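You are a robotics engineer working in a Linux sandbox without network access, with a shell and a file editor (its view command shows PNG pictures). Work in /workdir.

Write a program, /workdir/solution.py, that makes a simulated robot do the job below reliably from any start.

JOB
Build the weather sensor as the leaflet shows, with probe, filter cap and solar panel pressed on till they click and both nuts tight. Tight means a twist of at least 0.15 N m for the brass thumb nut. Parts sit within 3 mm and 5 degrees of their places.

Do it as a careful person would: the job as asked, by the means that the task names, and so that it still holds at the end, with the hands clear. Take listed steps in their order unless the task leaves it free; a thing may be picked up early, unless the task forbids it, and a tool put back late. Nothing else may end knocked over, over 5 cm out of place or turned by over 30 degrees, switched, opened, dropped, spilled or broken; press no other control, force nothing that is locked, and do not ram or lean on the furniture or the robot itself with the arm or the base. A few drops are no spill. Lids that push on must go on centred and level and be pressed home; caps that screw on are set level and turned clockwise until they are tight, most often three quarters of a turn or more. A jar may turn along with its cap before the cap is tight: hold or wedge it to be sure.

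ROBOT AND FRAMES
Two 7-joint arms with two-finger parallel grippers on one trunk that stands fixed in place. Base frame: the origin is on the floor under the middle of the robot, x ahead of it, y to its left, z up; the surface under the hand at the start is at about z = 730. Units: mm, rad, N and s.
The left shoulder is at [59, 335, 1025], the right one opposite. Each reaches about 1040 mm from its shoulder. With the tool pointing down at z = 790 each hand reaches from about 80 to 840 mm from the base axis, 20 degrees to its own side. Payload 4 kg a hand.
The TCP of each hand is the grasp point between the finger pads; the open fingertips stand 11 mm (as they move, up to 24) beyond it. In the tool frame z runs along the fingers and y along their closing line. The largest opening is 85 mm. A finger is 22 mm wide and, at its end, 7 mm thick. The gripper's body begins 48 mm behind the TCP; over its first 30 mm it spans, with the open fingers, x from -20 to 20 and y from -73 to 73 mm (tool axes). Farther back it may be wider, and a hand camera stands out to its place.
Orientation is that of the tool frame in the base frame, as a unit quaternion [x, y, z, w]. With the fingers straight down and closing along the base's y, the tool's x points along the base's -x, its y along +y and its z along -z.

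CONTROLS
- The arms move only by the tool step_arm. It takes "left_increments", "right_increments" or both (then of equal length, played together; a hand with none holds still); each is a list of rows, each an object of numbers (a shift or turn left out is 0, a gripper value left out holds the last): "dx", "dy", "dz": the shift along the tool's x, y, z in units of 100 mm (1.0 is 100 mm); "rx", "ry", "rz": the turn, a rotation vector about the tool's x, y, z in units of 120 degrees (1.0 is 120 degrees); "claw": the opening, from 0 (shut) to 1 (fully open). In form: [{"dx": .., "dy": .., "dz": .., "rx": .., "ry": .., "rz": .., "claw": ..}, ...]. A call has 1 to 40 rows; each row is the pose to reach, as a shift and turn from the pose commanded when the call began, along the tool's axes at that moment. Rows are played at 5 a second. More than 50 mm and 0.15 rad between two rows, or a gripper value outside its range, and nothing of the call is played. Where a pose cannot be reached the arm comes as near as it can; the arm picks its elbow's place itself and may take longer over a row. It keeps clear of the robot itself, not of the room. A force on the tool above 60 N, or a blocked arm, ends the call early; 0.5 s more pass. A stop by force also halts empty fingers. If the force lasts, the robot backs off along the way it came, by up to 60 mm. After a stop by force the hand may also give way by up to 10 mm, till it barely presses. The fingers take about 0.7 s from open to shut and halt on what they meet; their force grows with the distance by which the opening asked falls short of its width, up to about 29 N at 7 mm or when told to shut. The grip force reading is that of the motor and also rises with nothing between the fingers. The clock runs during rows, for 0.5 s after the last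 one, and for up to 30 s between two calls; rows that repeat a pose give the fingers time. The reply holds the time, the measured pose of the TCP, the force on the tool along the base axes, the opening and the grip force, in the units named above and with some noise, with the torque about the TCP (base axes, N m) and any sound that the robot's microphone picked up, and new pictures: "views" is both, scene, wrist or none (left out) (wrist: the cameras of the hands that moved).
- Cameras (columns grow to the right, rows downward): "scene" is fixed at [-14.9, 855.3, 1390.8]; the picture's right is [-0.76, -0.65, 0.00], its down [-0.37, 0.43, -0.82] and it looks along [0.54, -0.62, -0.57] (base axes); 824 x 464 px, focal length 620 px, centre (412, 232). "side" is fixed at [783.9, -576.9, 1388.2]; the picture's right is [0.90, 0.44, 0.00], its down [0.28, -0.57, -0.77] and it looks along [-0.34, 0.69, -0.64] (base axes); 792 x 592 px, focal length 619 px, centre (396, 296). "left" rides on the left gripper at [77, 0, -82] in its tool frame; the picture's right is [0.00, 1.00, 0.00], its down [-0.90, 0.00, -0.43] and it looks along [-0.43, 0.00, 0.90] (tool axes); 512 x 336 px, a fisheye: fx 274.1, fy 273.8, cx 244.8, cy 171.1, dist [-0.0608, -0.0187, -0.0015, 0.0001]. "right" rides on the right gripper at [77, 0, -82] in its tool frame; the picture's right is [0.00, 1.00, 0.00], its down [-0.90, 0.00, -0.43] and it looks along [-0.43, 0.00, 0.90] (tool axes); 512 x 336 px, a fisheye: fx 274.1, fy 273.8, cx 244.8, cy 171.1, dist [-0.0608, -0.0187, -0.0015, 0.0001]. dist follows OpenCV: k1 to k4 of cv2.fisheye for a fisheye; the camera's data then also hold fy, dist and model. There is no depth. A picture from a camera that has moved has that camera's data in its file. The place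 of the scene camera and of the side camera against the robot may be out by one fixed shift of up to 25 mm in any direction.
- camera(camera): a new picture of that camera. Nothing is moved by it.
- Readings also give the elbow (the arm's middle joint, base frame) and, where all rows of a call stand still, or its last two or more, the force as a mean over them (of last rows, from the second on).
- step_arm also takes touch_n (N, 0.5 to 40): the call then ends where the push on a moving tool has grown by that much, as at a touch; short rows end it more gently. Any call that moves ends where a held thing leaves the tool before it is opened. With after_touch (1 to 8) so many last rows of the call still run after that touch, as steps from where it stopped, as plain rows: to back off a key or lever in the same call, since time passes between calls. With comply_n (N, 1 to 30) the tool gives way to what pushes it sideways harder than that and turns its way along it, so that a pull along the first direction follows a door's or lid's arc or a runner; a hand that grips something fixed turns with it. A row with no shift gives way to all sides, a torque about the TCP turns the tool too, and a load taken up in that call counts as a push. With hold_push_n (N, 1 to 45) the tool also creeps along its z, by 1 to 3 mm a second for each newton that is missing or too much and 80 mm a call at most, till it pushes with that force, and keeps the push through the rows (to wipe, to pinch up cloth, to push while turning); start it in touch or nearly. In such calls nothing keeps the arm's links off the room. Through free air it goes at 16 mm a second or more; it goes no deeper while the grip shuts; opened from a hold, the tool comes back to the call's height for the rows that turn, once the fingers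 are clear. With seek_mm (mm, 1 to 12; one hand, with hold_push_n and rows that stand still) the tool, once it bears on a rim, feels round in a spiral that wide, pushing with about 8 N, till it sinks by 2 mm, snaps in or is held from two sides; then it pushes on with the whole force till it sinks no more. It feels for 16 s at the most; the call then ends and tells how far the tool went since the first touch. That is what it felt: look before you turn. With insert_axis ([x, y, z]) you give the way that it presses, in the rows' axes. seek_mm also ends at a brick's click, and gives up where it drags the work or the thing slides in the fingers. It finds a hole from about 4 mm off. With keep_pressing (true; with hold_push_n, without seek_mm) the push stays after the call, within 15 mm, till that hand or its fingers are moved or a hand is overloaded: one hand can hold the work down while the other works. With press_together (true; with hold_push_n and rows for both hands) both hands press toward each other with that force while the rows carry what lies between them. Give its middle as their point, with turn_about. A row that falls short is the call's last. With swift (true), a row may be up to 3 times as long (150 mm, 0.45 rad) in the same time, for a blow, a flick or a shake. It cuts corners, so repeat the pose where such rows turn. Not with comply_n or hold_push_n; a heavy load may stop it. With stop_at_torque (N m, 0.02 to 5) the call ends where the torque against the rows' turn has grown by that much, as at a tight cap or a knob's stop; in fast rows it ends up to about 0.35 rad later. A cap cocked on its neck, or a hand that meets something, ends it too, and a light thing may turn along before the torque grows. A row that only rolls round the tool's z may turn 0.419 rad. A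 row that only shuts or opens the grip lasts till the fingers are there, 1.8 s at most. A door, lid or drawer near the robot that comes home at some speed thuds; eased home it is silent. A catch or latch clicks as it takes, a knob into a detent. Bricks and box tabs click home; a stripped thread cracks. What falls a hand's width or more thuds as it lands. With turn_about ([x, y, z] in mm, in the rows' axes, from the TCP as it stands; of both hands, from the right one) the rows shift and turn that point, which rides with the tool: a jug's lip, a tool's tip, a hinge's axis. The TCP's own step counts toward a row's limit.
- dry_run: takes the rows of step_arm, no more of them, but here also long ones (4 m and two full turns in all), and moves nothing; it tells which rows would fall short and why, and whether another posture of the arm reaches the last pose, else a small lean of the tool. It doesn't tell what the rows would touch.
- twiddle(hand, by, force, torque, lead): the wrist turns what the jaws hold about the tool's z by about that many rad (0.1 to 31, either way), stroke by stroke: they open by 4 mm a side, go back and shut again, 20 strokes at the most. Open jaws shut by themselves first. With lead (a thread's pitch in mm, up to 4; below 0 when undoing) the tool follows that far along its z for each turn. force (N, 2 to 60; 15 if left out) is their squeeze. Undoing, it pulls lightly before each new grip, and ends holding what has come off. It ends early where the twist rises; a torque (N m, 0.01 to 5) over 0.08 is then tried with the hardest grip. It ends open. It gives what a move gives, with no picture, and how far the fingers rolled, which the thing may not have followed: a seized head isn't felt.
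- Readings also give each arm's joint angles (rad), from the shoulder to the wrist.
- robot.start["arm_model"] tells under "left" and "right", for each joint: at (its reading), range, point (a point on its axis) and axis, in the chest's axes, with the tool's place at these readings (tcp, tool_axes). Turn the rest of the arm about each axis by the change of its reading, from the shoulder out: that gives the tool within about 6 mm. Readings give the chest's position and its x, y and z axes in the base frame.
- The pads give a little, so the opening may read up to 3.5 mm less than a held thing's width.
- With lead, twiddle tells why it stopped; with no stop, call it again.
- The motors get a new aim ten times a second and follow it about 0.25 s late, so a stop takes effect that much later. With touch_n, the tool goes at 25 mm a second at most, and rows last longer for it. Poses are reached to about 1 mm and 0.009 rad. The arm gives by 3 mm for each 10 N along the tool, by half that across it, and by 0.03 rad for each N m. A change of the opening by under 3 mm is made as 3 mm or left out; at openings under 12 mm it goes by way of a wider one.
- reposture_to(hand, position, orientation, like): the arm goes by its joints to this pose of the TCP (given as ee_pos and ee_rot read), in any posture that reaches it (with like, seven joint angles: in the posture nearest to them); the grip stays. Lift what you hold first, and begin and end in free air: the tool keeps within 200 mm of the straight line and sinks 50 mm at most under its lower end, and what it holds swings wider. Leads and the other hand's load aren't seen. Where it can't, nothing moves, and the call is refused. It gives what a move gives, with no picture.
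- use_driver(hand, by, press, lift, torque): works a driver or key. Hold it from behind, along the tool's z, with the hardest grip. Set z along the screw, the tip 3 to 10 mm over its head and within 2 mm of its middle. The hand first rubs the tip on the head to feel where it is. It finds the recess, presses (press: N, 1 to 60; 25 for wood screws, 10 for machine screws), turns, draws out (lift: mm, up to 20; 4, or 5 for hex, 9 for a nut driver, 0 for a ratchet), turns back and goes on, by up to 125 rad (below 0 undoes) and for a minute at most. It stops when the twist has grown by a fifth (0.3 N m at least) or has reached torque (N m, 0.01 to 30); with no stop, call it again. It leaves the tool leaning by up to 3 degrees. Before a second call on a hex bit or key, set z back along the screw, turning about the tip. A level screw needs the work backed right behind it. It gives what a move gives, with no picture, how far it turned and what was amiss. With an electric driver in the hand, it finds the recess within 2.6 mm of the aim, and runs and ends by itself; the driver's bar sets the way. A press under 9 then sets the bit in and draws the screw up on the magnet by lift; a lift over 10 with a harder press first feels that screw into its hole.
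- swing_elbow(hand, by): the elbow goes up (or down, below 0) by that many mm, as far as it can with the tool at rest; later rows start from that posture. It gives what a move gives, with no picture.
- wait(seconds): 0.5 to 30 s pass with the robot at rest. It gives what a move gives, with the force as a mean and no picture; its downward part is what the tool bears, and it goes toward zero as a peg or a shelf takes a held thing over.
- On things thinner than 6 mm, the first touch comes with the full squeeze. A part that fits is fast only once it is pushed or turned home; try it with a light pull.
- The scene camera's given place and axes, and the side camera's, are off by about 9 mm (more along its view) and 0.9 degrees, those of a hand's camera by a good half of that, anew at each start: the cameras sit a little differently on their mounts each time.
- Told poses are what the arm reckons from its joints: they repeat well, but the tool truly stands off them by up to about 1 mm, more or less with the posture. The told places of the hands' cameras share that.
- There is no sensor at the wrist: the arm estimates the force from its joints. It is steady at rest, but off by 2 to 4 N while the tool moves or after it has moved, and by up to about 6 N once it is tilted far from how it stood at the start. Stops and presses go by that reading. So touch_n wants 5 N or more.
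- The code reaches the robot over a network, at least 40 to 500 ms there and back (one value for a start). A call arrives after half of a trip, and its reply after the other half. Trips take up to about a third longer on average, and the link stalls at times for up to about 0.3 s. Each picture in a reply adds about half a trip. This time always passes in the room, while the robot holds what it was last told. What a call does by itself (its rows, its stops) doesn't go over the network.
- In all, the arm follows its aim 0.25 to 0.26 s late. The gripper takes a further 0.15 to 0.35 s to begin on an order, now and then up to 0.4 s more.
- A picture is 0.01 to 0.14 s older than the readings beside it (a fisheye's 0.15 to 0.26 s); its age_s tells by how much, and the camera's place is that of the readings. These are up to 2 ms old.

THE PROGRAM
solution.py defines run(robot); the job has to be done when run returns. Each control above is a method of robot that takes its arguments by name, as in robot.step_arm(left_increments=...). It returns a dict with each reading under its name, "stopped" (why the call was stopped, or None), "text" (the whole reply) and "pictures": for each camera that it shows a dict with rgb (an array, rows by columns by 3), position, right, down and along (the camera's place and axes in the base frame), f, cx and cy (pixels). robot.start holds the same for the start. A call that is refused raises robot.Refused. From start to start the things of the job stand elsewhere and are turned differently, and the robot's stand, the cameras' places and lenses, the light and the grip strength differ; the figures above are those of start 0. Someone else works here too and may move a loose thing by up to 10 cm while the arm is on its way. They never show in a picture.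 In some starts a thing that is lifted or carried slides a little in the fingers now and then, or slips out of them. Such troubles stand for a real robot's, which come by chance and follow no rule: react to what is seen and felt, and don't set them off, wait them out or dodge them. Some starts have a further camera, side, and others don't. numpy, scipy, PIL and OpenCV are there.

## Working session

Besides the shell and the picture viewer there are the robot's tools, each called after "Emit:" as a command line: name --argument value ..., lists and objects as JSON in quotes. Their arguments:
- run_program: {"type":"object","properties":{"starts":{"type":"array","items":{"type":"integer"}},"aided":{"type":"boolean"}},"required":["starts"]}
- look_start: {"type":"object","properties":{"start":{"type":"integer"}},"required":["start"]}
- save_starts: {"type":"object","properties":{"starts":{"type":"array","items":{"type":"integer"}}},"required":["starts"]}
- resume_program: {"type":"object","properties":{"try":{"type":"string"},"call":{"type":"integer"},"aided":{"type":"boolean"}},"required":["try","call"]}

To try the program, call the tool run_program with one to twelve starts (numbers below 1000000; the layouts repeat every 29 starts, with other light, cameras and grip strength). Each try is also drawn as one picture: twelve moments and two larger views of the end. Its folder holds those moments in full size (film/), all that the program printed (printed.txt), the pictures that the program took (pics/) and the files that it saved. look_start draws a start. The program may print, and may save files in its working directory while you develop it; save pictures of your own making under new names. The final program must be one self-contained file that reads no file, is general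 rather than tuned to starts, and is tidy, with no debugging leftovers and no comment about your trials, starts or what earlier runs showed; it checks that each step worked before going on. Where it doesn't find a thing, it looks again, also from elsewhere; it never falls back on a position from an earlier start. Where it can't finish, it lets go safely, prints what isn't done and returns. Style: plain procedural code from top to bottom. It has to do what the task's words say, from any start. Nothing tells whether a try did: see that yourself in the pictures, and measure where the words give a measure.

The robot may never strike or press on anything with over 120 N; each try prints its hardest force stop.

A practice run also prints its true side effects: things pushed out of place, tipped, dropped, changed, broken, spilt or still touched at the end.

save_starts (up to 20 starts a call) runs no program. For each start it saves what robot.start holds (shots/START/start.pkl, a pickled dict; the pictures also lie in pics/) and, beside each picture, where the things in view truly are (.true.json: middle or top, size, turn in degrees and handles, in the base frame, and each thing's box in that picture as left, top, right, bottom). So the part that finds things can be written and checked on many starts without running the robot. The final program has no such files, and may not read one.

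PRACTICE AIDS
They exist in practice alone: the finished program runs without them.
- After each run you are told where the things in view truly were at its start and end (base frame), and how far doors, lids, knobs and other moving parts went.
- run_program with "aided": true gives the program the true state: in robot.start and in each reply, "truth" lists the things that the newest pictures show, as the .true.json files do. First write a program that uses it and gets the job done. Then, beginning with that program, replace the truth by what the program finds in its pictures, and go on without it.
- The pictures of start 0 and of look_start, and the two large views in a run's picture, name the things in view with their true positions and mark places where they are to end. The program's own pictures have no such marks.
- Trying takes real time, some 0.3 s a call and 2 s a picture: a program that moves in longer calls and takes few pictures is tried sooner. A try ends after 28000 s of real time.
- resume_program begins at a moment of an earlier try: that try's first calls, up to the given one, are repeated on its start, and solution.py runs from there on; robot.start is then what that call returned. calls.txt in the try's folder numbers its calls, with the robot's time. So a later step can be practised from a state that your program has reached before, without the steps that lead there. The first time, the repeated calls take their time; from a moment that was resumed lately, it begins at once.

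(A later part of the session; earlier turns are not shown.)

Emit:
run_program --starts '[213,214,215,216,217,218,219,220,221,222,223,224]'

```text
start 213: the program ran to its end; ended at 1568 s after 563 calls; force stops 0; side effects: none; picture: runs/028_start213/film.png
truly, at the start (base frame, mm): shield foot middle [563.0, 85.0, 794.0], turned -90.0 degrees; louvre plate middle [563.0, 260.0, 752.0], turned -87.0 degrees; louvre spacer middle [499.0, -160.0, 750.0], turned -34.0 degrees; louvre spacer middle [753.0, -139.0, 750.0], turned 27.0 degrees; louvre plate middle [474.0, 474.0, 749.0], turned 56.0 degrees; louvre spacer middle [437.0, -24.0, 739.0], turned -6.0 degrees; louvre spacer middle [740.0, 124.0, 750.0], turned 51.0 degrees; louvre plate middle [709.0, 376.0, 752.0], turned 70.0 degrees; louvre spacer middle [425.0, 124.0, 739.0], turned -15.0 degrees; louvre spacer middle [558.0, -233.0, 750.0], turned -4.0 degrees; shield roof middle [701.0, -50.0, 754.0], turned 91.0 degrees; humidity probe middle [443.0, 175.0, 752.0], turned 10.0 degrees; filter cap middle [446.0, -206.0, 738.0], turned 88.0 degrees; brass thumb nut middle [520.0, -222.0, 748.0], turned 64.0 degrees; brass thumb nut middle [500.0, -123.0, 748.0], turned 176.0 degrees; solar panel middle [734.0, -210.0, 752.0], turned -91.0 degrees
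truly, at the end (base frame, mm): shield foot middle [564.0, 86.0, 794.0], turned -91.0 degrees; louvre plate middle [564.0, 87.0, 771.0], turned -91.0 degrees; louvre spacer middle [564.0, 120.0, 803.0], turned -33.0 degrees; louvre spacer middle [563.0, 52.0, 823.0], turned 19.0 degrees; louvre plate middle [563.0, 86.0, 812.0], turned 89.0 degrees; louvre spacer middle [564.0, 120.0, 782.0], turned -46.0 degrees; louvre spacer middle [563.0, 52.0, 803.0], turned 55.0 degrees; louvre plate middle [564.0, 87.0, 792.0], turned 90.0 degrees; louvre spacer middle [563.0, 52.0, 782.0], turned -14.0 degrees; louvre spacer middle [564.0, 121.0, 823.0], turned -3.0 degrees; shield roof middle [563.0, 87.0, 834.0], turned 90.0 degrees; humidity probe middle [564.0, 86.0, 774.0], turned -91.0 degrees; filter cap middle [564.0, 86.0, 795.0], turned 131.0 degrees; brass thumb nut middle [564.0, 120.0, 842.0], turned -158.0 degrees; brass thumb nut middle [563.0, 52.0, 842.0], turned -94.0 degrees; solar panel middle [563.0, 87.0, 846.0], turned -90.0 degrees
Trying again: the cap is not where it was.
Trying again: the cap is not where it was.
The weather sensor is built.

start 214: the program ran to its end; ended at 1300 s after 487 calls; force stops 0; side effects: none; picture: runs/028_start214/film.png
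truly, at the start (base frame, mm): shield foot middle [608.0, 227.0, 794.0], turned 1.0 degrees; louvre plate middle [563.0, 360.0, 752.0], turned -87.0 degrees; louvre spacer middle [526.0, 74.0, 750.0], turned -30.0 degrees; louvre spacer middle [740.0, 214.0, 750.0], turned 167.0 degrees; louvre plate middle [518.0, 545.0, 752.0], turned -147.0 degrees; louvre spacer middle [562.0, -78.0, 750.0], turned 3.0 degrees; louvre spacer middle [698.0, -28.0, 750.0], turned -171.0 degrees; louvre plate middle [703.0, 435.0, 752.0], turned -85.0 degrees; louvre spacer middle [442.0, 97.0, 736.0], turned -87.0 degrees; louvre spacer middle [504.0, -127.0, 750.0], turned -114.0 degrees; shield roof middle [703.0, 85.0, 754.0], turned -93.0 degrees; humidity probe middle [423.0, 283.0, 752.0], turned -147.0 degrees; filter cap middle [437.0, -78.0, 738.0], turned 88.0 degrees; brass thumb nut middle [429.0, 18.0, 737.0], turned -50.0 degrees; brass thumb nut middle [473.0, 7.0, 748.0], turned -105.0 degrees; solar panel middle [637.0, -180.0, 752.0], turned -64.0 degrees
truly, at the end (base frame, mm): shield foot middle [608.0, 228.0, 794.0], turned 0.0 degrees; louvre plate middle [609.0, 228.0, 771.0], turned 0.0 degrees; louvre spacer middle [642.0, 228.0, 782.0], turned -21.0 degrees; louvre spacer middle [574.0, 227.0, 782.0], turned 170.0 degrees; louvre plate middle [608.0, 228.0, 812.0], turned -180.0 degrees; louvre spacer middle [574.0, 227.0, 823.0], turned 6.0 degrees; louvre spacer middle [642.0, 228.0, 803.0], turned -173.0 degrees; louvre plate middle [607.0, 229.0, 792.0], turned 0.0 degrees; louvre spacer middle [575.0, 228.0, 803.0], turned -118.0 degrees; louvre spacer middle [643.0, 228.0, 823.0], turned -115.0 degrees; shield roof middle [609.0, 227.0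, 834.0], turned 0.0 degrees; humidity probe middle [608.0, 228.0, 774.0], turned 180.0 degrees; filter cap middle [608.0, 228.0, 795.0], turned 88.0 degrees; brass thumb nut middle [642.0, 228.0, 842.0], turned 88.0 degrees; brass thumb nut middle [574.0, 228.0, 842.0], turned 39.0 degrees; solar panel middle [609.0, 227.0, 846.0], turned 0.0 degrees
Trying again: a move was stopped: stopped (left hand): the held thing left the tool; the commanded pose is now the measured one.
Trying again: a move was stopped: stopped (left hand): the held thing left the tool; the commanded pose is now the measured one.
The weather sensor is built.

start 215: the program ran to its end; ended at 1460 s after 549 calls; force stops 0; side effects: none; picture: runs/028_start215/film.png
truly, at the start (base frame, mm): shield foot middle [663.0, 235.0, 794.0], turned -90.0 degrees; louvre plate middle [663.0, 410.0, 752.0], turned -87.0 degrees; louvre spacer middle [579.0, 297.0, 750.0], turned -111.0 degrees; louvre spacer middle [763.0, 235.0, 750.0], turned 157.0 degrees; louvre plate middle [613.0, 646.0, 750.0], turned 135.0 degrees; louvre spacer middle [681.0, -19.0, 750.0], turned -56.0 degrees; louvre spacer middle [729.0, 47.0, 750.0], turned 86.0 degrees; louvre plate middle [805.0, 594.0, 752.0], turned 86.0 degrees; louvre spacer middle [573.0, 7.0, 750.0], turned -125.0 degrees; louvre spacer middle [678.0, -82.0, 750.0], turned 85.0 degrees; shield roof middle [803.0, 135.0, 754.0], turned -93.0 degrees; humidity probe middle [541.0, 426.0, 752.0], turned -177.0 degrees; filter cap middle [508.0, 301.0, 740.0], turned 37.0 degrees; brass thumb nut middle [550.0, -38.0, 739.0], turned 58.0 degrees; brass thumb nut middle [547.0, 170.0, 738.0], turned -18.0 degrees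; solar panel middle [759.0, -39.0, 752.0], turned -13.0 degrees
truly, at the end (base frame, mm): shield foot middle [661.0, 236.0, 794.0], turned -104.0 degrees; louvre plate middle [661.0, 235.0, 771.0], turned -104.0 degrees; louvre spacer middle [669.0, 268.0, 782.0], turned -131.0 degrees; louvre spacer middle [652.0, 202.0, 782.0], turned 145.0 degrees; louvre plate middle [661.0, 235.0, 812.0], turned 76.0 degrees; louvre spacer middle [652.0, 202.0, 823.0], turned -75.0 degrees; louvre spacer middle [652.0, 202.0, 803.0], turned 79.0 degrees; louvre plate middle [661.0, 235.0, 792.0], turned 76.0 degrees; louvre spacer middle [669.0, 268.0, 803.0], turned -136.0 degrees; louvre spacer middle [669.0, 269.0, 823.0], turned 76.0 degrees; shield roof middle [662.0, 236.0, 834.0], turned -104.0 degrees; humidity probe middle [661.0, 236.0, 774.0], turned 74.0 degrees; filter cap middle [661.0, 236.0, 795.0], turned 21.0 degrees; brass thumb nut middle [669.0, 269.0, 842.0], turned -94.0 degrees; brass thumb nut middle [652.0, 203.0, 842.0], turned 25.0 degrees; solar panel middle [662.0, 236.0, 846.0], turned 76.0 degrees
Trying again: the nut sits askew between the fingers.
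Trying again: the foot is not where it was.
The weather sensor is built.

start 216: the program ran to its end; ended at 1074 s after 407 calls; force stops 0; side effects: none; picture: runs/028_start216/film.png
truly, at the start (base frame, mm): shield foot middle [563.0, 185.0, 794.0], turned -90.0 degrees; louvre plate middle [571.0, 386.0, 752.0], turned -176.0 degrees; louvre spacer middle [578.0, -75.0, 750.0], turned -40.0 degrees; louvre spacer middle [575.0, 63.0, 750.0], turned 44.0 degrees; louvre plate middle [528.0, 569.0, 752.0], turned -145.0 degrees; louvre spacer middle [532.0, 30.0, 750.0], turned 149.0 degrees; louvre spacer middle [719.0, 246.0, 750.0], turned -55.0 degrees; louvre plate middle [680.0, 526.0, 752.0], turned 0.0 degrees; louvre spacer middle [542.0, -22.0, 750.0], turned 30.0 degrees; louvre spacer middle [492.0, -130.0, 750.0], turned 131.0 degrees; shield roof middle [703.0, 85.0, 754.0], turned -93.0 degrees; humidity probe middle [476.0, 284.0, 763.0], turned -65.0 degrees; filter cap middle [413.0, 182.0, 740.0], turned -160.0 degrees; brass thumb nut middle [449.0, 5.0, 739.0], turned -160.0 degrees; brass thumb nut middle [467.0, 128.0, 748.0], turned -91.0 degrees; solar panel middle [707.0, -161.0, 752.0], turned 42.0 degrees
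truly, at the end (base frame, mm): shield foot middle [563.0, 185.0, 794.0], turned -92.0 degrees; louvre plate middle [563.0, 185.0, 771.0], turned 88.0 degrees; louvre spacer middle [561.0, 151.0, 823.0], turned -36.0 degrees; louvre spacer middle [562.0, 151.0, 782.0], turned 27.0 degrees; louvre plate middle [562.0, 184.0, 812.0], turned -92.0 degrees; louvre spacer middle [564.0, 218.0, 782.0], turned 143.0 degrees; louvre spacer middle [562.0, 150.0, 803.0], turned -53.0 degrees; louvre plate middle [563.0, 184.0, 792.0], turned -92.0 degrees; louvre spacer middle [564.0, 218.0, 803.0], turned 22.0 degrees; louvre spacer middle [564.0, 219.0, 823.0], turned 130.0 degrees; shield roof middle [563.0, 185.0, 834.0], turned -92.0 degrees; humidity probe middle [563.0, 185.0, 774.0], turned -94.0 degrees; filter cap middle [563.0, 185.0, 795.0], turned -161.0 degrees; brass thumb nut middle [564.0, 219.0, 842.0], turned -111.0 degrees; brass thumb nut middle [561.0, 151.0, 842.0], turned -35.0 degrees; solar panel middle [563.0, 185.0, 846.0], turned 89.0 degrees
The weather sensor is built.

start 217: the program ran to its end; ended at 1520 s after 537 calls; force stops 0; side effects: none; picture: runs/028_start217/film.png
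truly, at the start (base frame, mm): shield foot middle [567.0, 220.0, 794.0], turned 89.0 degrees; louvre plate middle [563.0, 360.0, 752.0], turned -87.0 degrees; louvre spacer middle [412.0, 132.0, 739.0], turned -29.0 degrees; louvre spacer middle [664.0, 311.0, 750.0], turned -160.0 degrees; louvre plate middle [477.0, 578.0, 748.0], turned 32.0 degrees; louvre spacer middle [443.0, -69.0, 739.0], turned -4.0 degrees; louvre spacer middle [678.0, 270.0, 750.0], turned 157.0 degrees; louvre plate middle [650.0, 570.0, 752.0], turned -17.0 degrees; louvre spacer middle [599.0, -72.0, 750.0], turned 174.0 degrees; louvre spacer middle [562.0, 52.0, 750.0], turned -81.0 degrees; shield roof middle [703.0, 85.0, 754.0], turned -93.0 degrees; humidity probe middle [462.0, 375.0, 763.0], turned -15.0 degrees; filter cap middle [432.0, 70.0, 740.0], turned 131.0 degrees; brass thumb nut middle [460.0, 155.0, 748.0], turned -35.0 degrees; brass thumb nut middle [552.0, 16.0, 748.0], turned 148.0 degrees; solar panel middle [751.0, -73.0, 752.0], turned 164.0 degrees
truly, at the end (base frame, mm): shield foot middle [565.0, 217.0, 794.0], turned 77.0 degrees; louvre plate middle [566.0, 217.0, 771.0], turned -103.0 degrees; louvre spacer middle [558.0, 184.0, 803.0], turned -43.0 degrees; louvre spacer middle [572.0, 250.0, 782.0], turned -166.0 degrees; louvre plate middle [566.0, 217.0, 812.0], turned 77.0 degrees; louvre spacer middle [558.0, 185.0, 823.0], turned -18.0 degrees; louvre spacer middle [558.0, 184.0, 782.0], turned 146.0 degrees; louvre plate middle [565.0, 217.0, 792.0], turned -103.0 degrees; louvre spacer middle [573.0, 250.0, 803.0], turned 162.0 degrees; louvre spacer middle [573.0, 250.0, 823.0], turned -44.0 degrees; shield roof middle [566.0, 217.0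, 834.0], turned -103.0 degrees; humidity probe middle [565.0, 217.0, 774.0], turned -102.0 degrees; filter cap middle [565.0, 217.0, 795.0], turned 113.0 degrees; brass thumb nut middle [573.0, 251.0, 842.0], turned 142.0 degrees; brass thumb nut middle [558.0, 184.0, 842.0], turned -83.0 degrees; solar panel middle [566.0, 217.0, 846.0], turned -103.0 degrees
Trying again: a move was stopped: stopped (left hand): the held thing left the tool; the commanded pose is now the measured one.
Trying again: the foot is not where it was.
The weather sensor is built.

start 218: the program ran to its end; ended at 1411 s after 473 calls; force stops 0; side effects: none; picture: runs/028_start218/film.png
truly, at the start (base frame, mm): shield foot middle [563.0, 135.0, 794.0], turned -90.0 degrees; louvre plate middle [563.0, 310.0, 752.0], turned -87.0 degrees; louvre spacer middle [479.0, 211.0, 750.0], turned 85.0 degrees; louvre spacer middle [690.0, 162.0, 750.0], turned 136.0 degrees; louvre plate middle [524.0, 555.0, 750.0], turned 57.0 degrees; louvre spacer middle [491.0, -162.0, 750.0], turned -178.0 degrees; louvre spacer middle [581.0, -19.0, 750.0], turned 145.0 degrees; louvre plate middle [703.0, 385.0, 752.0], turned -85.0 degrees; louvre spacer middle [416.0, 112.0, 739.0], turned -61.0 degrees; louvre spacer middle [441.0, -45.0, 739.0], turned 33.0 degrees; shield roof middle [703.0, 35.0, 754.0], turned -93.0 degrees; humidity probe middle [435.0, 277.0, 752.0], turned 67.0 degrees; filter cap middle [462.0, -195.0, 751.0], turned 92.0 degrees; brass thumb nut middle [535.0, -14.0, 748.0], turned 94.0 degrees; brass thumb nut middle [486.0, -57.0, 748.0], turned -106.0 degrees; solar panel middle [695.0, -107.0, 752.0], turned 56.0 degrees
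truly, at the end (base frame, mm): shield foot middle [566.0, 135.0, 794.0], turned -100.0 degrees; louvre plate middle [566.0, 135.0, 771.0], turned -100.0 degrees; louvre spacer middle [560.0, 101.0, 782.0], turned 78.0 degrees; louvre spacer middle [571.0, 168.0, 803.0], turned 161.0 degrees; louvre plate middle [565.0, 135.0, 812.0], turned 80.0 degrees; louvre spacer middle [571.0, 169.0, 823.0], turned 171.0 degrees; louvre spacer middle [560.0, 101.0, 803.0], turned 140.0 degrees; louvre plate middle [566.0, 134.0, 792.0], turned -100.0 degrees; louvre spacer middle [572.0, 168.0, 782.0], turned -71.0 degrees; louvre spacer middle [560.0, 101.0, 823.0], turned 24.0 degrees; shield roof middle [566.0, 135.0, 834.0], turned -100.0 degrees; humidity probe middle [566.0, 135.0, 774.0], turned 79.0 degrees; filter cap middle [566.0, 135.0, 795.0], turned 73.0 degrees; brass thumb nut middle [560.0, 101.0, 842.0], turned 166.0 degrees; brass thumb nut middle [571.0, 168.0, 842.0], turned 98.0 degrees; solar panel middle [566.0, 135.0, 846.0], turned 80.0 degrees
Trying again: the fingers shut to 0 mm on the spacer.
Trying again: a move was stopped: stopped in row 3 (left hand): the held thing left the tool; the commanded pose is now the measured one.
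Trying again: the foot is not where it was.
The weather sensor is built.

start 219: the program ran to its end; ended at 1340 s after 489 calls; force stops 0; side effects: none; picture: runs/028_start219/film.png
truly, at the start (base frame, mm): shield foot middle [563.0, 85.0, 794.0], turned -90.0 degrees; louvre plate middle [563.0, 260.0, 752.0], turned -87.0 degrees; louvre spacer middle [499.0, -46.0, 750.0], turned -148.0 degrees; louvre spacer middle [661.0, 126.0, 750.0], turned 113.0 degrees; louvre plate middle [494.0, 483.0, 750.0], turned 64.0 degrees; louvre spacer middle [473.0, 50.0, 750.0], turned -141.0 degrees; louvre spacer middle [745.0, 75.0, 750.0], turned -173.0 degrees; louvre plate middle [711.0, 318.0, 752.0], turned -11.0 degrees; louvre spacer middle [414.0, -15.0, 739.0], turned -152.0 degrees; louvre spacer middle [534.0, -175.0, 750.0], turned -17.0 degrees; shield roof middle [704.0, -15.0, 754.0], turned -93.0 degrees; humidity probe middle [435.0, 234.0, 738.0], turned -91.0 degrees; filter cap middle [480.0, 9.0, 751.0], turned -67.0 degrees; brass thumb nut middle [410.0, 97.0, 737.0], turned 160.0 degrees; brass thumb nut middle [465.0, -240.0, 748.0], turned -160.0 degrees; solar panel middle [800.0, -182.0, 741.0], turned -96.0 degrees
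truly, at the end (base frame, mm): shield foot middle [560.0, 90.0, 794.0], turned -95.0 degrees; louvre plate middle [560.0, 90.0, 771.0], turned -95.0 degrees; louvre spacer middle [557.0, 55.0, 803.0], turned -144.0 degrees; louvre spacer middle [563.0, 124.0, 782.0], turned 112.0 degrees; louvre plate middle [559.0, 89.0, 812.0], turned 85.0 degrees; louvre spacer middle [557.0, 56.0, 782.0], turned -158.0 degrees; louvre spacer middle [556.0, 56.0, 823.0], turned 169.0 degrees; louvre plate middle [560.0, 90.0, 792.0], turned -95.0 degrees; louvre spacer middle [563.0, 123.0, 803.0], turned -158.0 degrees; louvre spacer middle [562.0, 124.0, 823.0], turned -22.0 degrees; shield roof middle [559.0, 90.0, 834.0], turned -96.0 degrees; humidity probe middle [560.0, 90.0, 774.0], turned 85.0 degrees; filter cap middle [560.0, 90.0, 795.0], turned -77.0 degrees; brass thumb nut middle [557.0, 56.0, 842.0], turned -66.0 degrees; brass thumb nut middle [563.0, 124.0, 842.0], turned 34.0 degrees; solar panel middle [559.0, 90.0, 846.0], turned -96.0 degrees
Trying again: the foot is not where it was.
The weather sensor is built.

start 220: the program ran to its end; ended at 1264 s after 457 calls; force stops 0; side effects: none; picture: runs/028_start220/film.png
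truly, at the start (base frame, mm): shield foot middle [663.0, 185.0, 794.0], turned -90.0 degrees; louvre plate middle [663.0, 360.0, 752.0], turned -87.0 degrees; louvre spacer middle [560.0, 152.0, 750.0], turned -56.0 degrees; louvre spacer middle [732.0, 263.0, 750.0], turned -1.0 degrees; louvre plate middle [634.0, 538.0, 752.0], turned -6.0 degrees; louvre spacer middle [647.0, -109.0, 750.0], turned 153.0 degrees; louvre spacer middle [685.0, 1.0, 750.0], turned 13.0 degrees; louvre plate middle [799.0, 520.0, 752.0], turned -164.0 degrees; louvre spacer middle [541.0, 113.0, 739.0], turned -27.0 degrees; louvre spacer middle [629.0, -51.0, 750.0], turned -163.0 degrees; shield roof middle [816.0, 83.0, 754.0], turned -6.0 degrees; humidity probe middle [512.0, 342.0, 752.0], turned 115.0 degrees; filter cap middle [528.0, 257.0, 740.0], turned -57.0 degrees; brass thumb nut middle [562.0, -121.0, 748.0], turned -109.0 degrees; brass thumb nut middle [581.0, 20.0, 748.0], turned 64.0 degrees; solar panel middle [852.0, -78.0, 752.0], turned 5.0 degrees
truly, at the end (base frame, mm): shield foot middle [660.0, 188.0, 794.0], turned -103.0 degrees; louvre plate middle [661.0, 187.0, 771.0], turned -103.0 degrees; louvre spacer middle [667.0, 220.0, 782.0], turned -66.0 degrees; louvre spacer middle [652.0, 155.0, 782.0], turned -8.0 degrees; louvre plate middle [660.0, 187.0, 792.0], turned -103.0 degrees; louvre spacer middle [667.0, 221.0, 823.0], turned 140.0 degrees; louvre spacer middle [667.0, 220.0, 803.0], turned 5.0 degrees; louvre plate middle [659.0, 187.0, 812.0], turned -103.0 degrees; louvre spacer middle [652.0, 154.0, 803.0], turned -41.0 degrees; louvre spacer middle [652.0, 154.0, 823.0], turned -171.0 degrees; shield roof middle [660.0, 188.0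, 834.0], turned -104.0 degrees; humidity probe middle [660.0, 188.0, 774.0], turned 77.0 degrees; filter cap middle [660.0, 188.0, 795.0], turned -70.0 degrees; brass thumb nut middle [668.0, 221.0, 842.0], turned 66.0 degrees; brass thumb nut middle [652.0, 154.0, 842.0], turned -150.0 degrees; solar panel middle [660.0, 188.0, 846.0], turned -104.0 degrees
Trying again: the foot is not where it was.
The weather sensor is built.

start 221: the program ran to its end; ended at 1266 s after 438 calls; force stops 0; side effects: none; picture: runs/028_start221/film.png
truly, at the start (base frame, mm): shield foot middle [563.0, 85.0, 794.0], turned -90.0 degrees; louvre plate middle [563.0, 260.0, 752.0], turned -87.0 degrees; louvre spacer middle [522.0, -65.0, 750.0], turned -29.0 degrees; louvre spacer middle [604.0, -8.0, 750.0], turned 32.0 degrees; louvre plate middle [540.0, 497.0, 751.0], turned -99.0 degrees; louvre spacer middle [558.0, -66.0, 750.0], turned 22.0 degrees; louvre spacer middle [697.0, 185.0, 750.0], turned -137.0 degrees; louvre plate middle [695.0, 410.0, 752.0], turned -151.0 degrees; louvre spacer middle [500.0, -196.0, 750.0], turned 106.0 degrees; louvre spacer middle [447.0, -80.0, 739.0], turned -165.0 degrees; shield roof middle [703.0, -15.0, 754.0], turned -93.0 degrees; humidity probe middle [465.0, 259.0, 763.0], turned -163.0 degrees; filter cap middle [471.0, 60.0, 751.0], turned -128.0 degrees; brass thumb nut middle [553.0, -210.0, 748.0], turned -90.0 degrees; brass thumb nut middle [473.0, -149.0, 748.0], turned -83.0 degrees; solar panel middle [714.0, -223.0, 752.0], turned 19.0 degrees
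truly, at the end (base frame, mm): shield foot middle [563.0, 86.0, 794.0], turned -91.0 degrees; louvre plate middle [564.0, 86.0, 771.0], turned -91.0 degrees; louvre spacer middle [563.0, 51.0, 803.0], turned -32.0 degrees; louvre spacer middle [563.0, 51.0, 782.0], turned 27.0 degrees; louvre plate middle [563.0, 86.0, 812.0], turned -91.0 degrees; louvre spacer middle [564.0, 119.0, 782.0], turned 9.0 degrees; louvre spacer middle [563.0, 119.0, 803.0], turned -134.0 degrees; louvre plate middle [564.0, 85.0, 792.0], turned 89.0 degrees; louvre spacer middle [563.0, 120.0, 823.0], turned 108.0 degrees; louvre spacer middle [562.0, 52.0, 823.0], turned -168.0 degrees; shield roof middle [563.0, 86.0, 834.0], turned -91.0 degrees; humidity probe middle [563.0, 86.0, 774.0], turned 89.0 degrees; filter cap middle [563.0, 86.0, 795.0], turned -130.0 degrees; brass thumb nut middle [564.0, 120.0, 842.0], turned 71.0 degrees; brass thumb nut middle [563.0, 52.0, 842.0], turned 20.0 degrees; solar panel middle [563.0, 86.0, 846.0], turned 89.0 degrees
The weather sensor is built.

start 222: the program ran to its end; ended at 1207 s after 451 calls; force stops 0; side effects: none; picture: runs/028_start222/film.png
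truly, at the start (base frame, mm): shield foot middle [563.0, 135.0, 794.0], turned -90.0 degrees; louvre plate middle [563.0, 310.0, 752.0], turned -87.0 degrees; louvre spacer middle [426.0, 130.0, 739.0], turned 8.0 degrees; louvre spacer middle [715.0, 155.0, 750.0], turned 118.0 degrees; louvre plate middle [554.0, 514.0, 752.0], turned 176.0 degrees; louvre spacer middle [483.0, -41.0, 750.0], turned -74.0 degrees; louvre spacer middle [628.0, -73.0, 750.0], turned -169.0 degrees; louvre plate middle [718.0, 407.0, 752.0], turned 84.0 degrees; louvre spacer middle [513.0, -98.0, 750.0], turned 163.0 degrees; louvre spacer middle [447.0, -126.0, 736.0], turned -35.0 degrees; shield roof middle [703.0, 35.0, 754.0], turned -93.0 degrees; humidity probe middle [405.0, 250.0, 752.0], turned 60.0 degrees; filter cap middle [464.0, -197.0, 751.0], turned -148.0 degrees; brass thumb nut middle [410.0, 32.0, 737.0], turned 155.0 degrees; brass thumb nut middle [424.0, -58.0, 737.0], turned -139.0 degrees; solar panel middle [758.0, -174.0, 752.0], turned -119.0 degrees
truly, at the end (base frame, mm): shield foot middle [558.0, 138.0, 794.0], turned -102.0 degrees; louvre plate middle [559.0, 138.0, 771.0], turned -103.0 degrees; louvre spacer middle [551.0, 105.0, 782.0], turned -6.0 degrees; louvre spacer middle [566.0, 172.0, 782.0], turned 130.0 degrees; louvre plate middle [559.0, 138.0, 812.0], turned 77.0 degrees; louvre spacer middle [551.0, 105.0, 803.0], turned -84.0 degrees; louvre spacer middle [566.0, 171.0, 803.0], turned 177.0 degrees; louvre plate middle [559.0, 138.0, 792.0], turned 78.0 degrees; louvre spacer middle [551.0, 105.0, 823.0], turned 151.0 degrees; louvre spacer middle [565.0, 171.0, 823.0], turned -46.0 degrees; shield roof middle [559.0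, 139.0, 834.0], turned -103.0 degrees; humidity probe middle [558.0, 138.0, 774.0], turned 78.0 degrees; filter cap middle [558.0, 138.0, 795.0], turned -163.0 degrees; brass thumb nut middle [551.0, 105.0, 842.0], turned -56.0 degrees; brass thumb nut middle [565.0, 172.0, 842.0], turned 30.0 degrees; solar panel middle [559.0, 139.0, 846.0], turned -102.0 degrees
Trying again: the foot is not where it was.
The weather sensor is built.

start 223: the program ran to its end; ended at 1477 s after 547 calls; force stops 0; side effects: none; picture: runs/028_start223/film.png
truly, at the start (base frame, mm): shield foot middle [563.0, 85.0, 794.0], turned -90.0 degrees; louvre plate middle [601.0, 239.0, 752.0], turned 17.0 degrees; louvre spacer middle [451.0, -7.0, 739.0], turned -67.0 degrees; louvre spacer middle [773.0, 212.0, 750.0], turned 166.0 degrees; louvre plate middle [526.0, 505.0, 749.0], turned -86.0 degrees; louvre spacer middle [498.0, -49.0, 750.0], turned 59.0 degrees; louvre spacer middle [578.0, 5.0, 750.0], turned 15.0 degrees; louvre plate middle [693.0, 410.0, 752.0], turned -110.0 degrees; louvre spacer middle [446.0, 74.0, 736.0], turned -80.0 degrees; louvre spacer middle [546.0, -16.0, 750.0], turned 6.0 degrees; shield roof middle [703.0, -15.0, 754.0], turned -93.0 degrees; humidity probe middle [469.0, 176.0, 763.0], turned 41.0 degrees; filter cap middle [448.0, -204.0, 738.0], turned -91.0 degrees; brass thumb nut middle [526.0, -225.0, 748.0], turned -132.0 degrees; brass thumb nut middle [426.0, 34.0, 737.0], turned -84.0 degrees; solar panel middle [736.0, -143.0, 752.0], turned 16.0 degrees
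truly, at the end (base frame, mm): shield foot middle [559.0, 88.0, 794.0], turned -96.0 degrees; louvre plate middle [559.0, 87.0, 771.0], turned -96.0 degrees; louvre spacer middle [562.0, 121.0, 803.0], turned -76.0 degrees; louvre spacer middle [562.0, 122.0, 823.0], turned -136.0 degrees; louvre plate middle [558.0, 87.0, 812.0], turned -97.0 degrees; louvre spacer middle [555.0, 54.0, 803.0], turned 46.0 degrees; louvre spacer middle [555.0, 54.0, 782.0], turned 12.0 degrees; louvre plate middle [558.0, 87.0, 792.0], turned -96.0 degrees; louvre spacer middle [555.0, 54.0, 823.0], turned -107.0 degrees; louvre spacer middle [562.0, 122.0, 782.0], turned 2.0 degrees; shield roof middle [559.0, 88.0, 834.0], turned -97.0 degrees; humidity probe middle [559.0, 88.0, 774.0], turned -95.0 degrees; filter cap middle [559.0, 88.0, 795.0], turned -6.0 degrees; brass thumb nut middle [562.0, 122.0, 842.0], turned 38.0 degrees; brass thumb nut middle [555.0, 54.0, 842.0], turned 36.0 degrees; solar panel middle [559.0, 88.0, 846.0], turned 84.0 degrees
The weather sensor is built.

start 224: the program ran to its end; ended at 1447 s after 503 calls; force stops 0; side effects: none; picture: runs/028_start224/film.png
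truly, at the start (base frame, mm): shield foot middle [563.0, 85.0, 794.0], turned -90.0 degrees; louvre plate middle [563.0, 260.0, 752.0], turned -87.0 degrees; louvre spacer middle [501.0, -177.0, 750.0], turned 124.0 degrees; louvre spacer middle [700.0, 250.0, 750.0], turned 110.0 degrees; louvre plate middle [598.0, 492.0, 751.0], turned 136.0 degrees; louvre spacer middle [444.0, -137.0, 739.0], turned 5.0 degrees; louvre spacer middle [754.0, -114.0, 750.0], turned -2.0 degrees; louvre plate middle [703.0, 335.0, 752.0], turned -85.0 degrees; louvre spacer middle [483.0, -5.0, 750.0], turned 2.0 degrees; louvre spacer middle [419.0, -2.0, 739.0], turned 20.0 degrees; shield roof middle [703.0, -15.0, 754.0], turned -93.0 degrees; humidity probe middle [428.0, 230.0, 738.0], turned -101.0 degrees; filter cap middle [443.0, -180.0, 738.0], turned 93.0 degrees; brass thumb nut middle [505.0, -49.0, 748.0], turned 94.0 degrees; brass thumb nut middle [412.0, 39.0, 737.0], turned 17.0 degrees; solar panel middle [771.0, -172.0, 752.0], turned 1.0 degrees
truly, at the end (base frame, mm): shield foot middle [564.0, 89.0, 794.0], turned -92.0 degrees; louvre plate middle [564.0, 88.0, 771.0], turned -92.0 degrees; louvre spacer middle [562.0, 54.0, 823.0], turned 115.0 degrees; louvre spacer middle [562.0, 54.0, 803.0], turned 108.0 degrees; louvre plate middle [564.0, 88.0, 812.0], turned 89.0 degrees; louvre spacer middle [565.0, 122.0, 803.0], turned 3.0 degrees; louvre spacer middle [565.0, 123.0, 823.0], turned -35.0 degrees; louvre plate middle [564.0, 89.0, 792.0], turned -91.0 degrees; louvre spacer middle [563.0, 54.0, 782.0], turned -6.0 degrees; louvre spacer middle [565.0, 122.0, 782.0], turned 25.0 degrees; shield roof middle [564.0, 88.0, 834.0], turned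 -93.0 degrees; humidity probe middle [564.0, 89.0, 774.0], turned -92.0 degrees; filter cap middle [564.0, 89.0, 795.0], turned -94.0 degrees; brass thumb nut middle [563.0, 55.0, 842.0], turned -110.0 degrees; brass thumb nut middle [565.0, 123.0, 842.0], turned 143.0 degrees; solar panel middle [564.0, 88.0, 846.0], turned 87.0 degrees
Trying again: the probe is not where it was.
The weather sensor is built.
```

View /workdir/runs/028_start215/film.png

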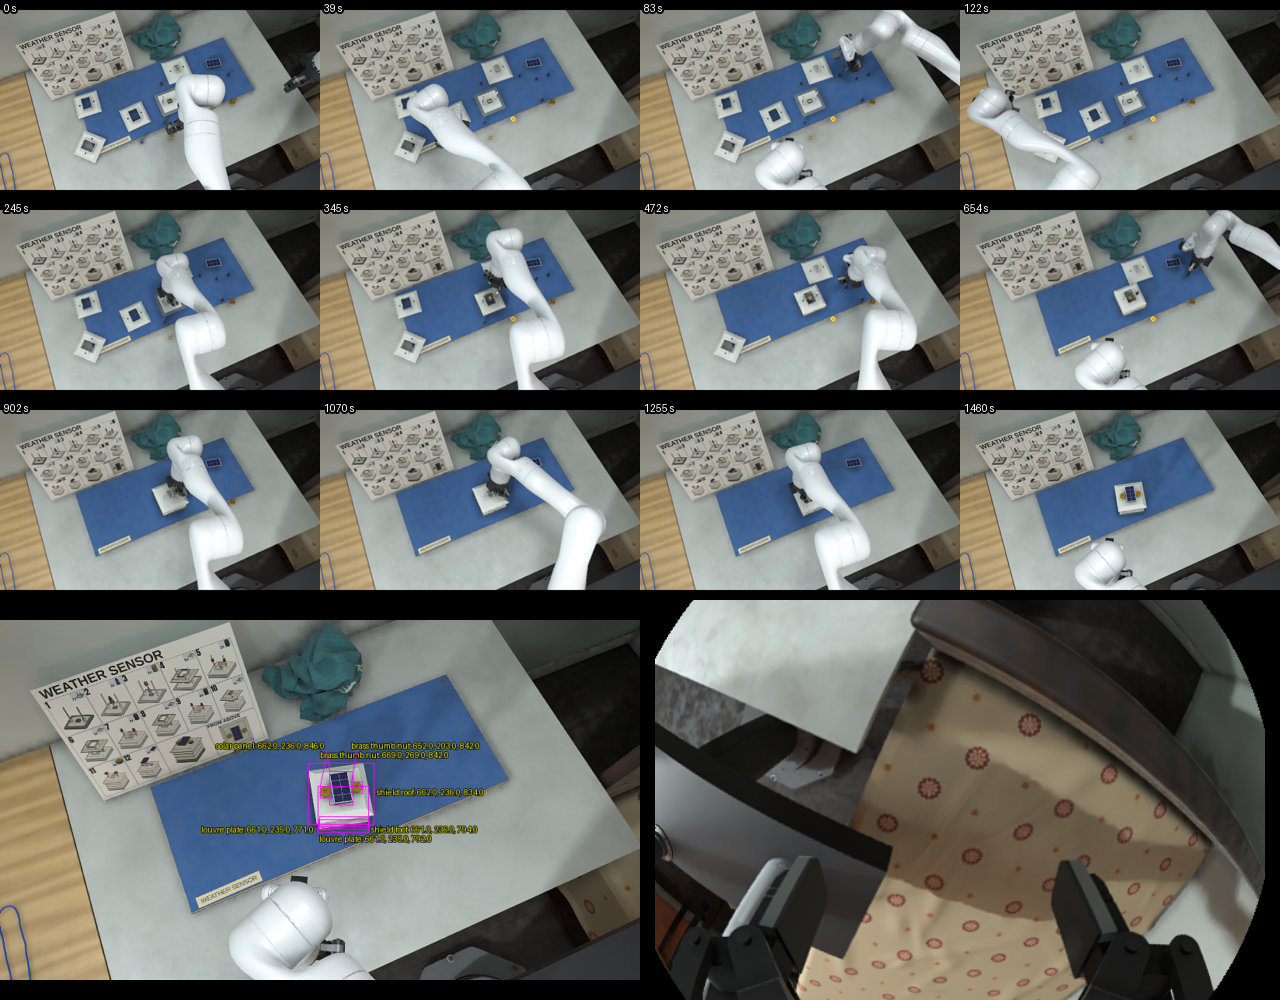

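```bash
cd /workdir; ls runs/028_start215 runs/028_start215/film; cat dev/nuts.py; python dev/nuts.py '026_*' 2>&1 | cut -c1-260 | head -50
```

```text
runs/028_start215:
calls.txt
film
film.png
pics
printed.txt
solution.py

runs/028_start215/film:
00_0s.png
01_39s.png
02_83s.png
03_122s.png
04_245s.png
05_345s.png
06_472s.png
07_654s.png
08_902s.png
09_1070s.png
10_1255s.png
11_1460s.png
exec(open('/workdir/dev/off.py').read())
for run in sorted(glob.glob('runs/'+sys.argv[1])):
    C=calls(run)
    ks=[pickle.load(open('%s/job%02d.pkl'%(run,k),'rb'))[0] for k in (12,13,14)]
    for i in (0,1):
        o='';cmd=0;prev=None;tot=0;job=getjob(run,14);at=carry(job['foot']['pose']@job['foot']['riders'][12+i]['pose'],(0,0,7))
        for n in range(ks[i]+1,ks[i+1]+1):
            name,k,r=C[n];h='left' if 'left_increments' in k else 'right'
            rows=k.get(h+'_increments',[])
            if len(rows)==40:cmd+=350
            if 'stop_at_torque' in k:
                a=heading(inv(tool_pose(dict(reply=C[n-1][2]),h))@tool_pose(dict(reply=r),h));cmd+=a;o+=' s%.0f'%a
            T=[t for t in r.get('truth',[]) if 'nut' in t['name'] and norm(np.array(t['centre'])-at)<12] if k.get('views') else []
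            F=[t for t in r.get('truth',[]) if 'foot' in t['name'] or 'roof' in t['name']]
            if T:
                y=T[0]['yaw']-(F[0]['yaw'] if 'foot' in F[0]['name'] else 0)
                if prev is not None:
                    d=prev-y;d+=360*round((cmd*0.9-d)/360);tot+=d;o+=' [%.0f/%.0f=%.2f f%.0f]'%(d,cmd,tot/360,F[0]['yaw'])
                prev=y;cmd=0
        print(run[-3:],o)
Traceback (most recent call last):
  File "/workdir/dev/nuts.py", line 4, in <module>
    ks=[pickle.load(open('%s/job%02d.pkl'%(run,k),'rb'))[0] for k in (12,13,14)]
                    ~~~~^^^^^^^^^^^^^^^^^^^^^^^^^^^^^^^
FileNotFoundError: [Errno 2] No such file or directory: 'runs/026_start149/job12.pkl'
```

```bash
cd /workdir && for s in 159 160 162 163 167 169 201 204 207 208 209; do python dev/nuts.py 026_start$s 2>/dev/null | cut -c1-260; done; grep -c "stroke" runs/026_*/log.txt
```

```text
159 
159 
163 
163 
167  [0/0=0.00 f-90]
167 
207  [0/0=0.00 f-90] [1049/1050=2.91 f-91] [1059/1050=5.86 f-91] s70 s70 s70 s70 s69 s69 s68 [264/485=6.59 f-89] s70 s68 s69 s69 s69 s24 s12 [356/382=7.58 f-90] s19 [2/19=7.58 f-90]
207  [0/0=0.00 f-90] [1065/1050=2.96 f-90] [1056/1050=5.89 f-90] s70 s70 s69 s69 s37 s12 s14 [207/341=6.47 f-97] [0/0=6.47 f-97] [0/0=6.47 f-97] [0/0=6.47 f-97] [0/0=6.47 f-97] s28 [3/28=6.47 f-96]
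208  [0/0=0.00 f-90] [1055/1050=2.93 f-90] [1079/1050=5.93 f-91] s70 s69 s70 s69 s69 s69 s18 [239/434=6.59 f-91] s17 s20 [2/37=6.60 f-91]
208  [0/0=0.00 f-91] [1067/1050=2.96 f-91] [1079/1050=5.96 f-91] s70 s70 s69 s70 s70 s2 s34 [180/385=6.46 f-92] s69 s34 [1/103=6.46 f-92]
209  [0/0=0.00 f-90] [1050/1050=2.92 f-90] [1079/1050=5.91 f-91] s70 s70 s70 s70 s70 s10 s11 [251/370=6.61 f-89] s20 [3/20=6.62 f-89]
209  [0/0=0.00 f-89] [1077/1050=2.99 f-89] [1080/1050=5.99 f-88] s70 s70 s69 s70 s70 s69 s25 [563/443=7.56 f-91] s24 s24 [0/48=7.56 f-91]
runs/026_start149/log.txt:0
runs/026_start159/log.txt:0
runs/026_start160/log.txt:0
runs/026_start162/log.txt:0
runs/026_start163/log.txt:0
runs/026_start167/log.txt:0
runs/026_start169/log.txt:0
runs/026_start201/log.txt:0
runs/026_start204/log.txt:0
runs/026_start207/log.txt:23
runs/026_start208/log.txt:18
runs/026_start209/log.txt:17
```

```bash
cd /workdir && for s in 215 217 218 219 220 222; do echo $s; ls runs/028_start$s/pics | grep png | tail -32 | tr '\n' ' '; echo; done; sed -n 1,5p runs/028_start220/calls.txt; cat runs/028_start220/pics/$(ls runs/028_start220/pics | grep json | tail -1) | head -30
```

```text
215
407_left.png 410_left.png 412_left.png 419_left.png 430_left.png 432_left.png 439_left.png 440_left.png 445_left.png 446_left.png 456_left.png 465_left.png 486_left.png 494_left.png 496_left.png 498_left.png 505_left.png 511_left.png 512_left.png 521_left.png 529_left.png 550_left.png 552_left.png 555_left.png 557_left.png 559_left.png 566_left.png 570_right.png 586_left.png 593_left.png 594_left.png 602_left.png 
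217
442_left.png 447_right.png 449_right.png 451_right.png 453_right.png 455_right.png 457_right.png 461_left.png 463_left.png 465_left.png 467_left.png 469_left.png 471_left.png 473_left.png 476_left.png 478_left.png 485_left.png 490_left.png 492_left.png 501_left.png 510_left.png 531_left.png 533_left.png 535_left.png 537_left.png 539_left.png 554_left.png 558_right.png 573_left.png 580_left.png 581_left.png 589_left.png 
218
299_left.png 303_left.png 310_left.png 311_left.png 316_left.png 319_left.png 321_left.png 328_left.png 333_left.png 334_left.png 344_left.png 353_left.png 375_left.png 396_left.png 413_left.png 415_left.png 417_left.png 424_left.png 430_left.png 431_left.png 440_left.png 449_left.png 469_left.png 472_left.png 474_left.png 476_left.png 478_left.png 491_left.png 495_right.png 510_left.png 517_left.png 525_left.png 
219
327_left.png 335_left.png 336_left.png 341_left.png 343_left.png 345_left.png 353_left.png 358_left.png 359_left.png 368_left.png 378_left.png 399_left.png 411_left.png 416_right.png 418_right.png 433_left.png 435_left.png 443_left.png 448_left.png 449_left.png 458_left.png 467_left.png 487_left.png 489_left.png 491_left.png 493_left.png 495_left.png 506_left.png 510_right.png 525_left.png 533_left.png 540_left.png 
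220
289_left.png 292_left.png 306_left.png 314_left.png 315_left.png 320_left.png 322_left.png 325_left.png 332_left.png 337_left.png 338_left.png 348_left.png 357_left.png 378_left.png 391_left.png 393_left.png 395_left.png 403_left.png 408_left.png 409_left.png 418_left.png 427_left.png 448_left.png 450_left.png 452_left.png 455_left.png 457_left.png 469_left.png 473_right.png 489_left.png 496_left.png 508_left.png 
222
299_left.png 305_left.png 308_left.png 315_left.png 316_left.png 322_left.png 324_left.png 326_left.png 333_left.png 339_left.png 340_left.png 349_left.png 358_left.png 380_left.png 390_left.png 394_left.png 396_left.png 403_left.png 408_left.png 409_left.png 418_left.png 427_left.png 448_left.png 451_left.png 454_left.png 456_left.png 458_left.png 466_left.png 471_right.png 487_left.png 494_left.png 500_left.png 
1 5.3 s reposture_to
2 6.2 s step_arm
3 8.5 s reposture_to
4 9.4 s step_arm
5 11.8 s reposture_to
{"position": [639.1, 112.7, 972.5], "right": [-0.9689, 0.2475, 0.0026], "down": [0.2243, 0.8734, 0.4324], "along": [0.1047, 0.4195, -0.9017], "f": 274.1, "cx": 244.8, "cy": 171.1, "fy": 273.8, "dist": [-0.0608, -0.0187, -0.0015, 0.0001], "model": "fisheye", "age_s": 0.191}
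```

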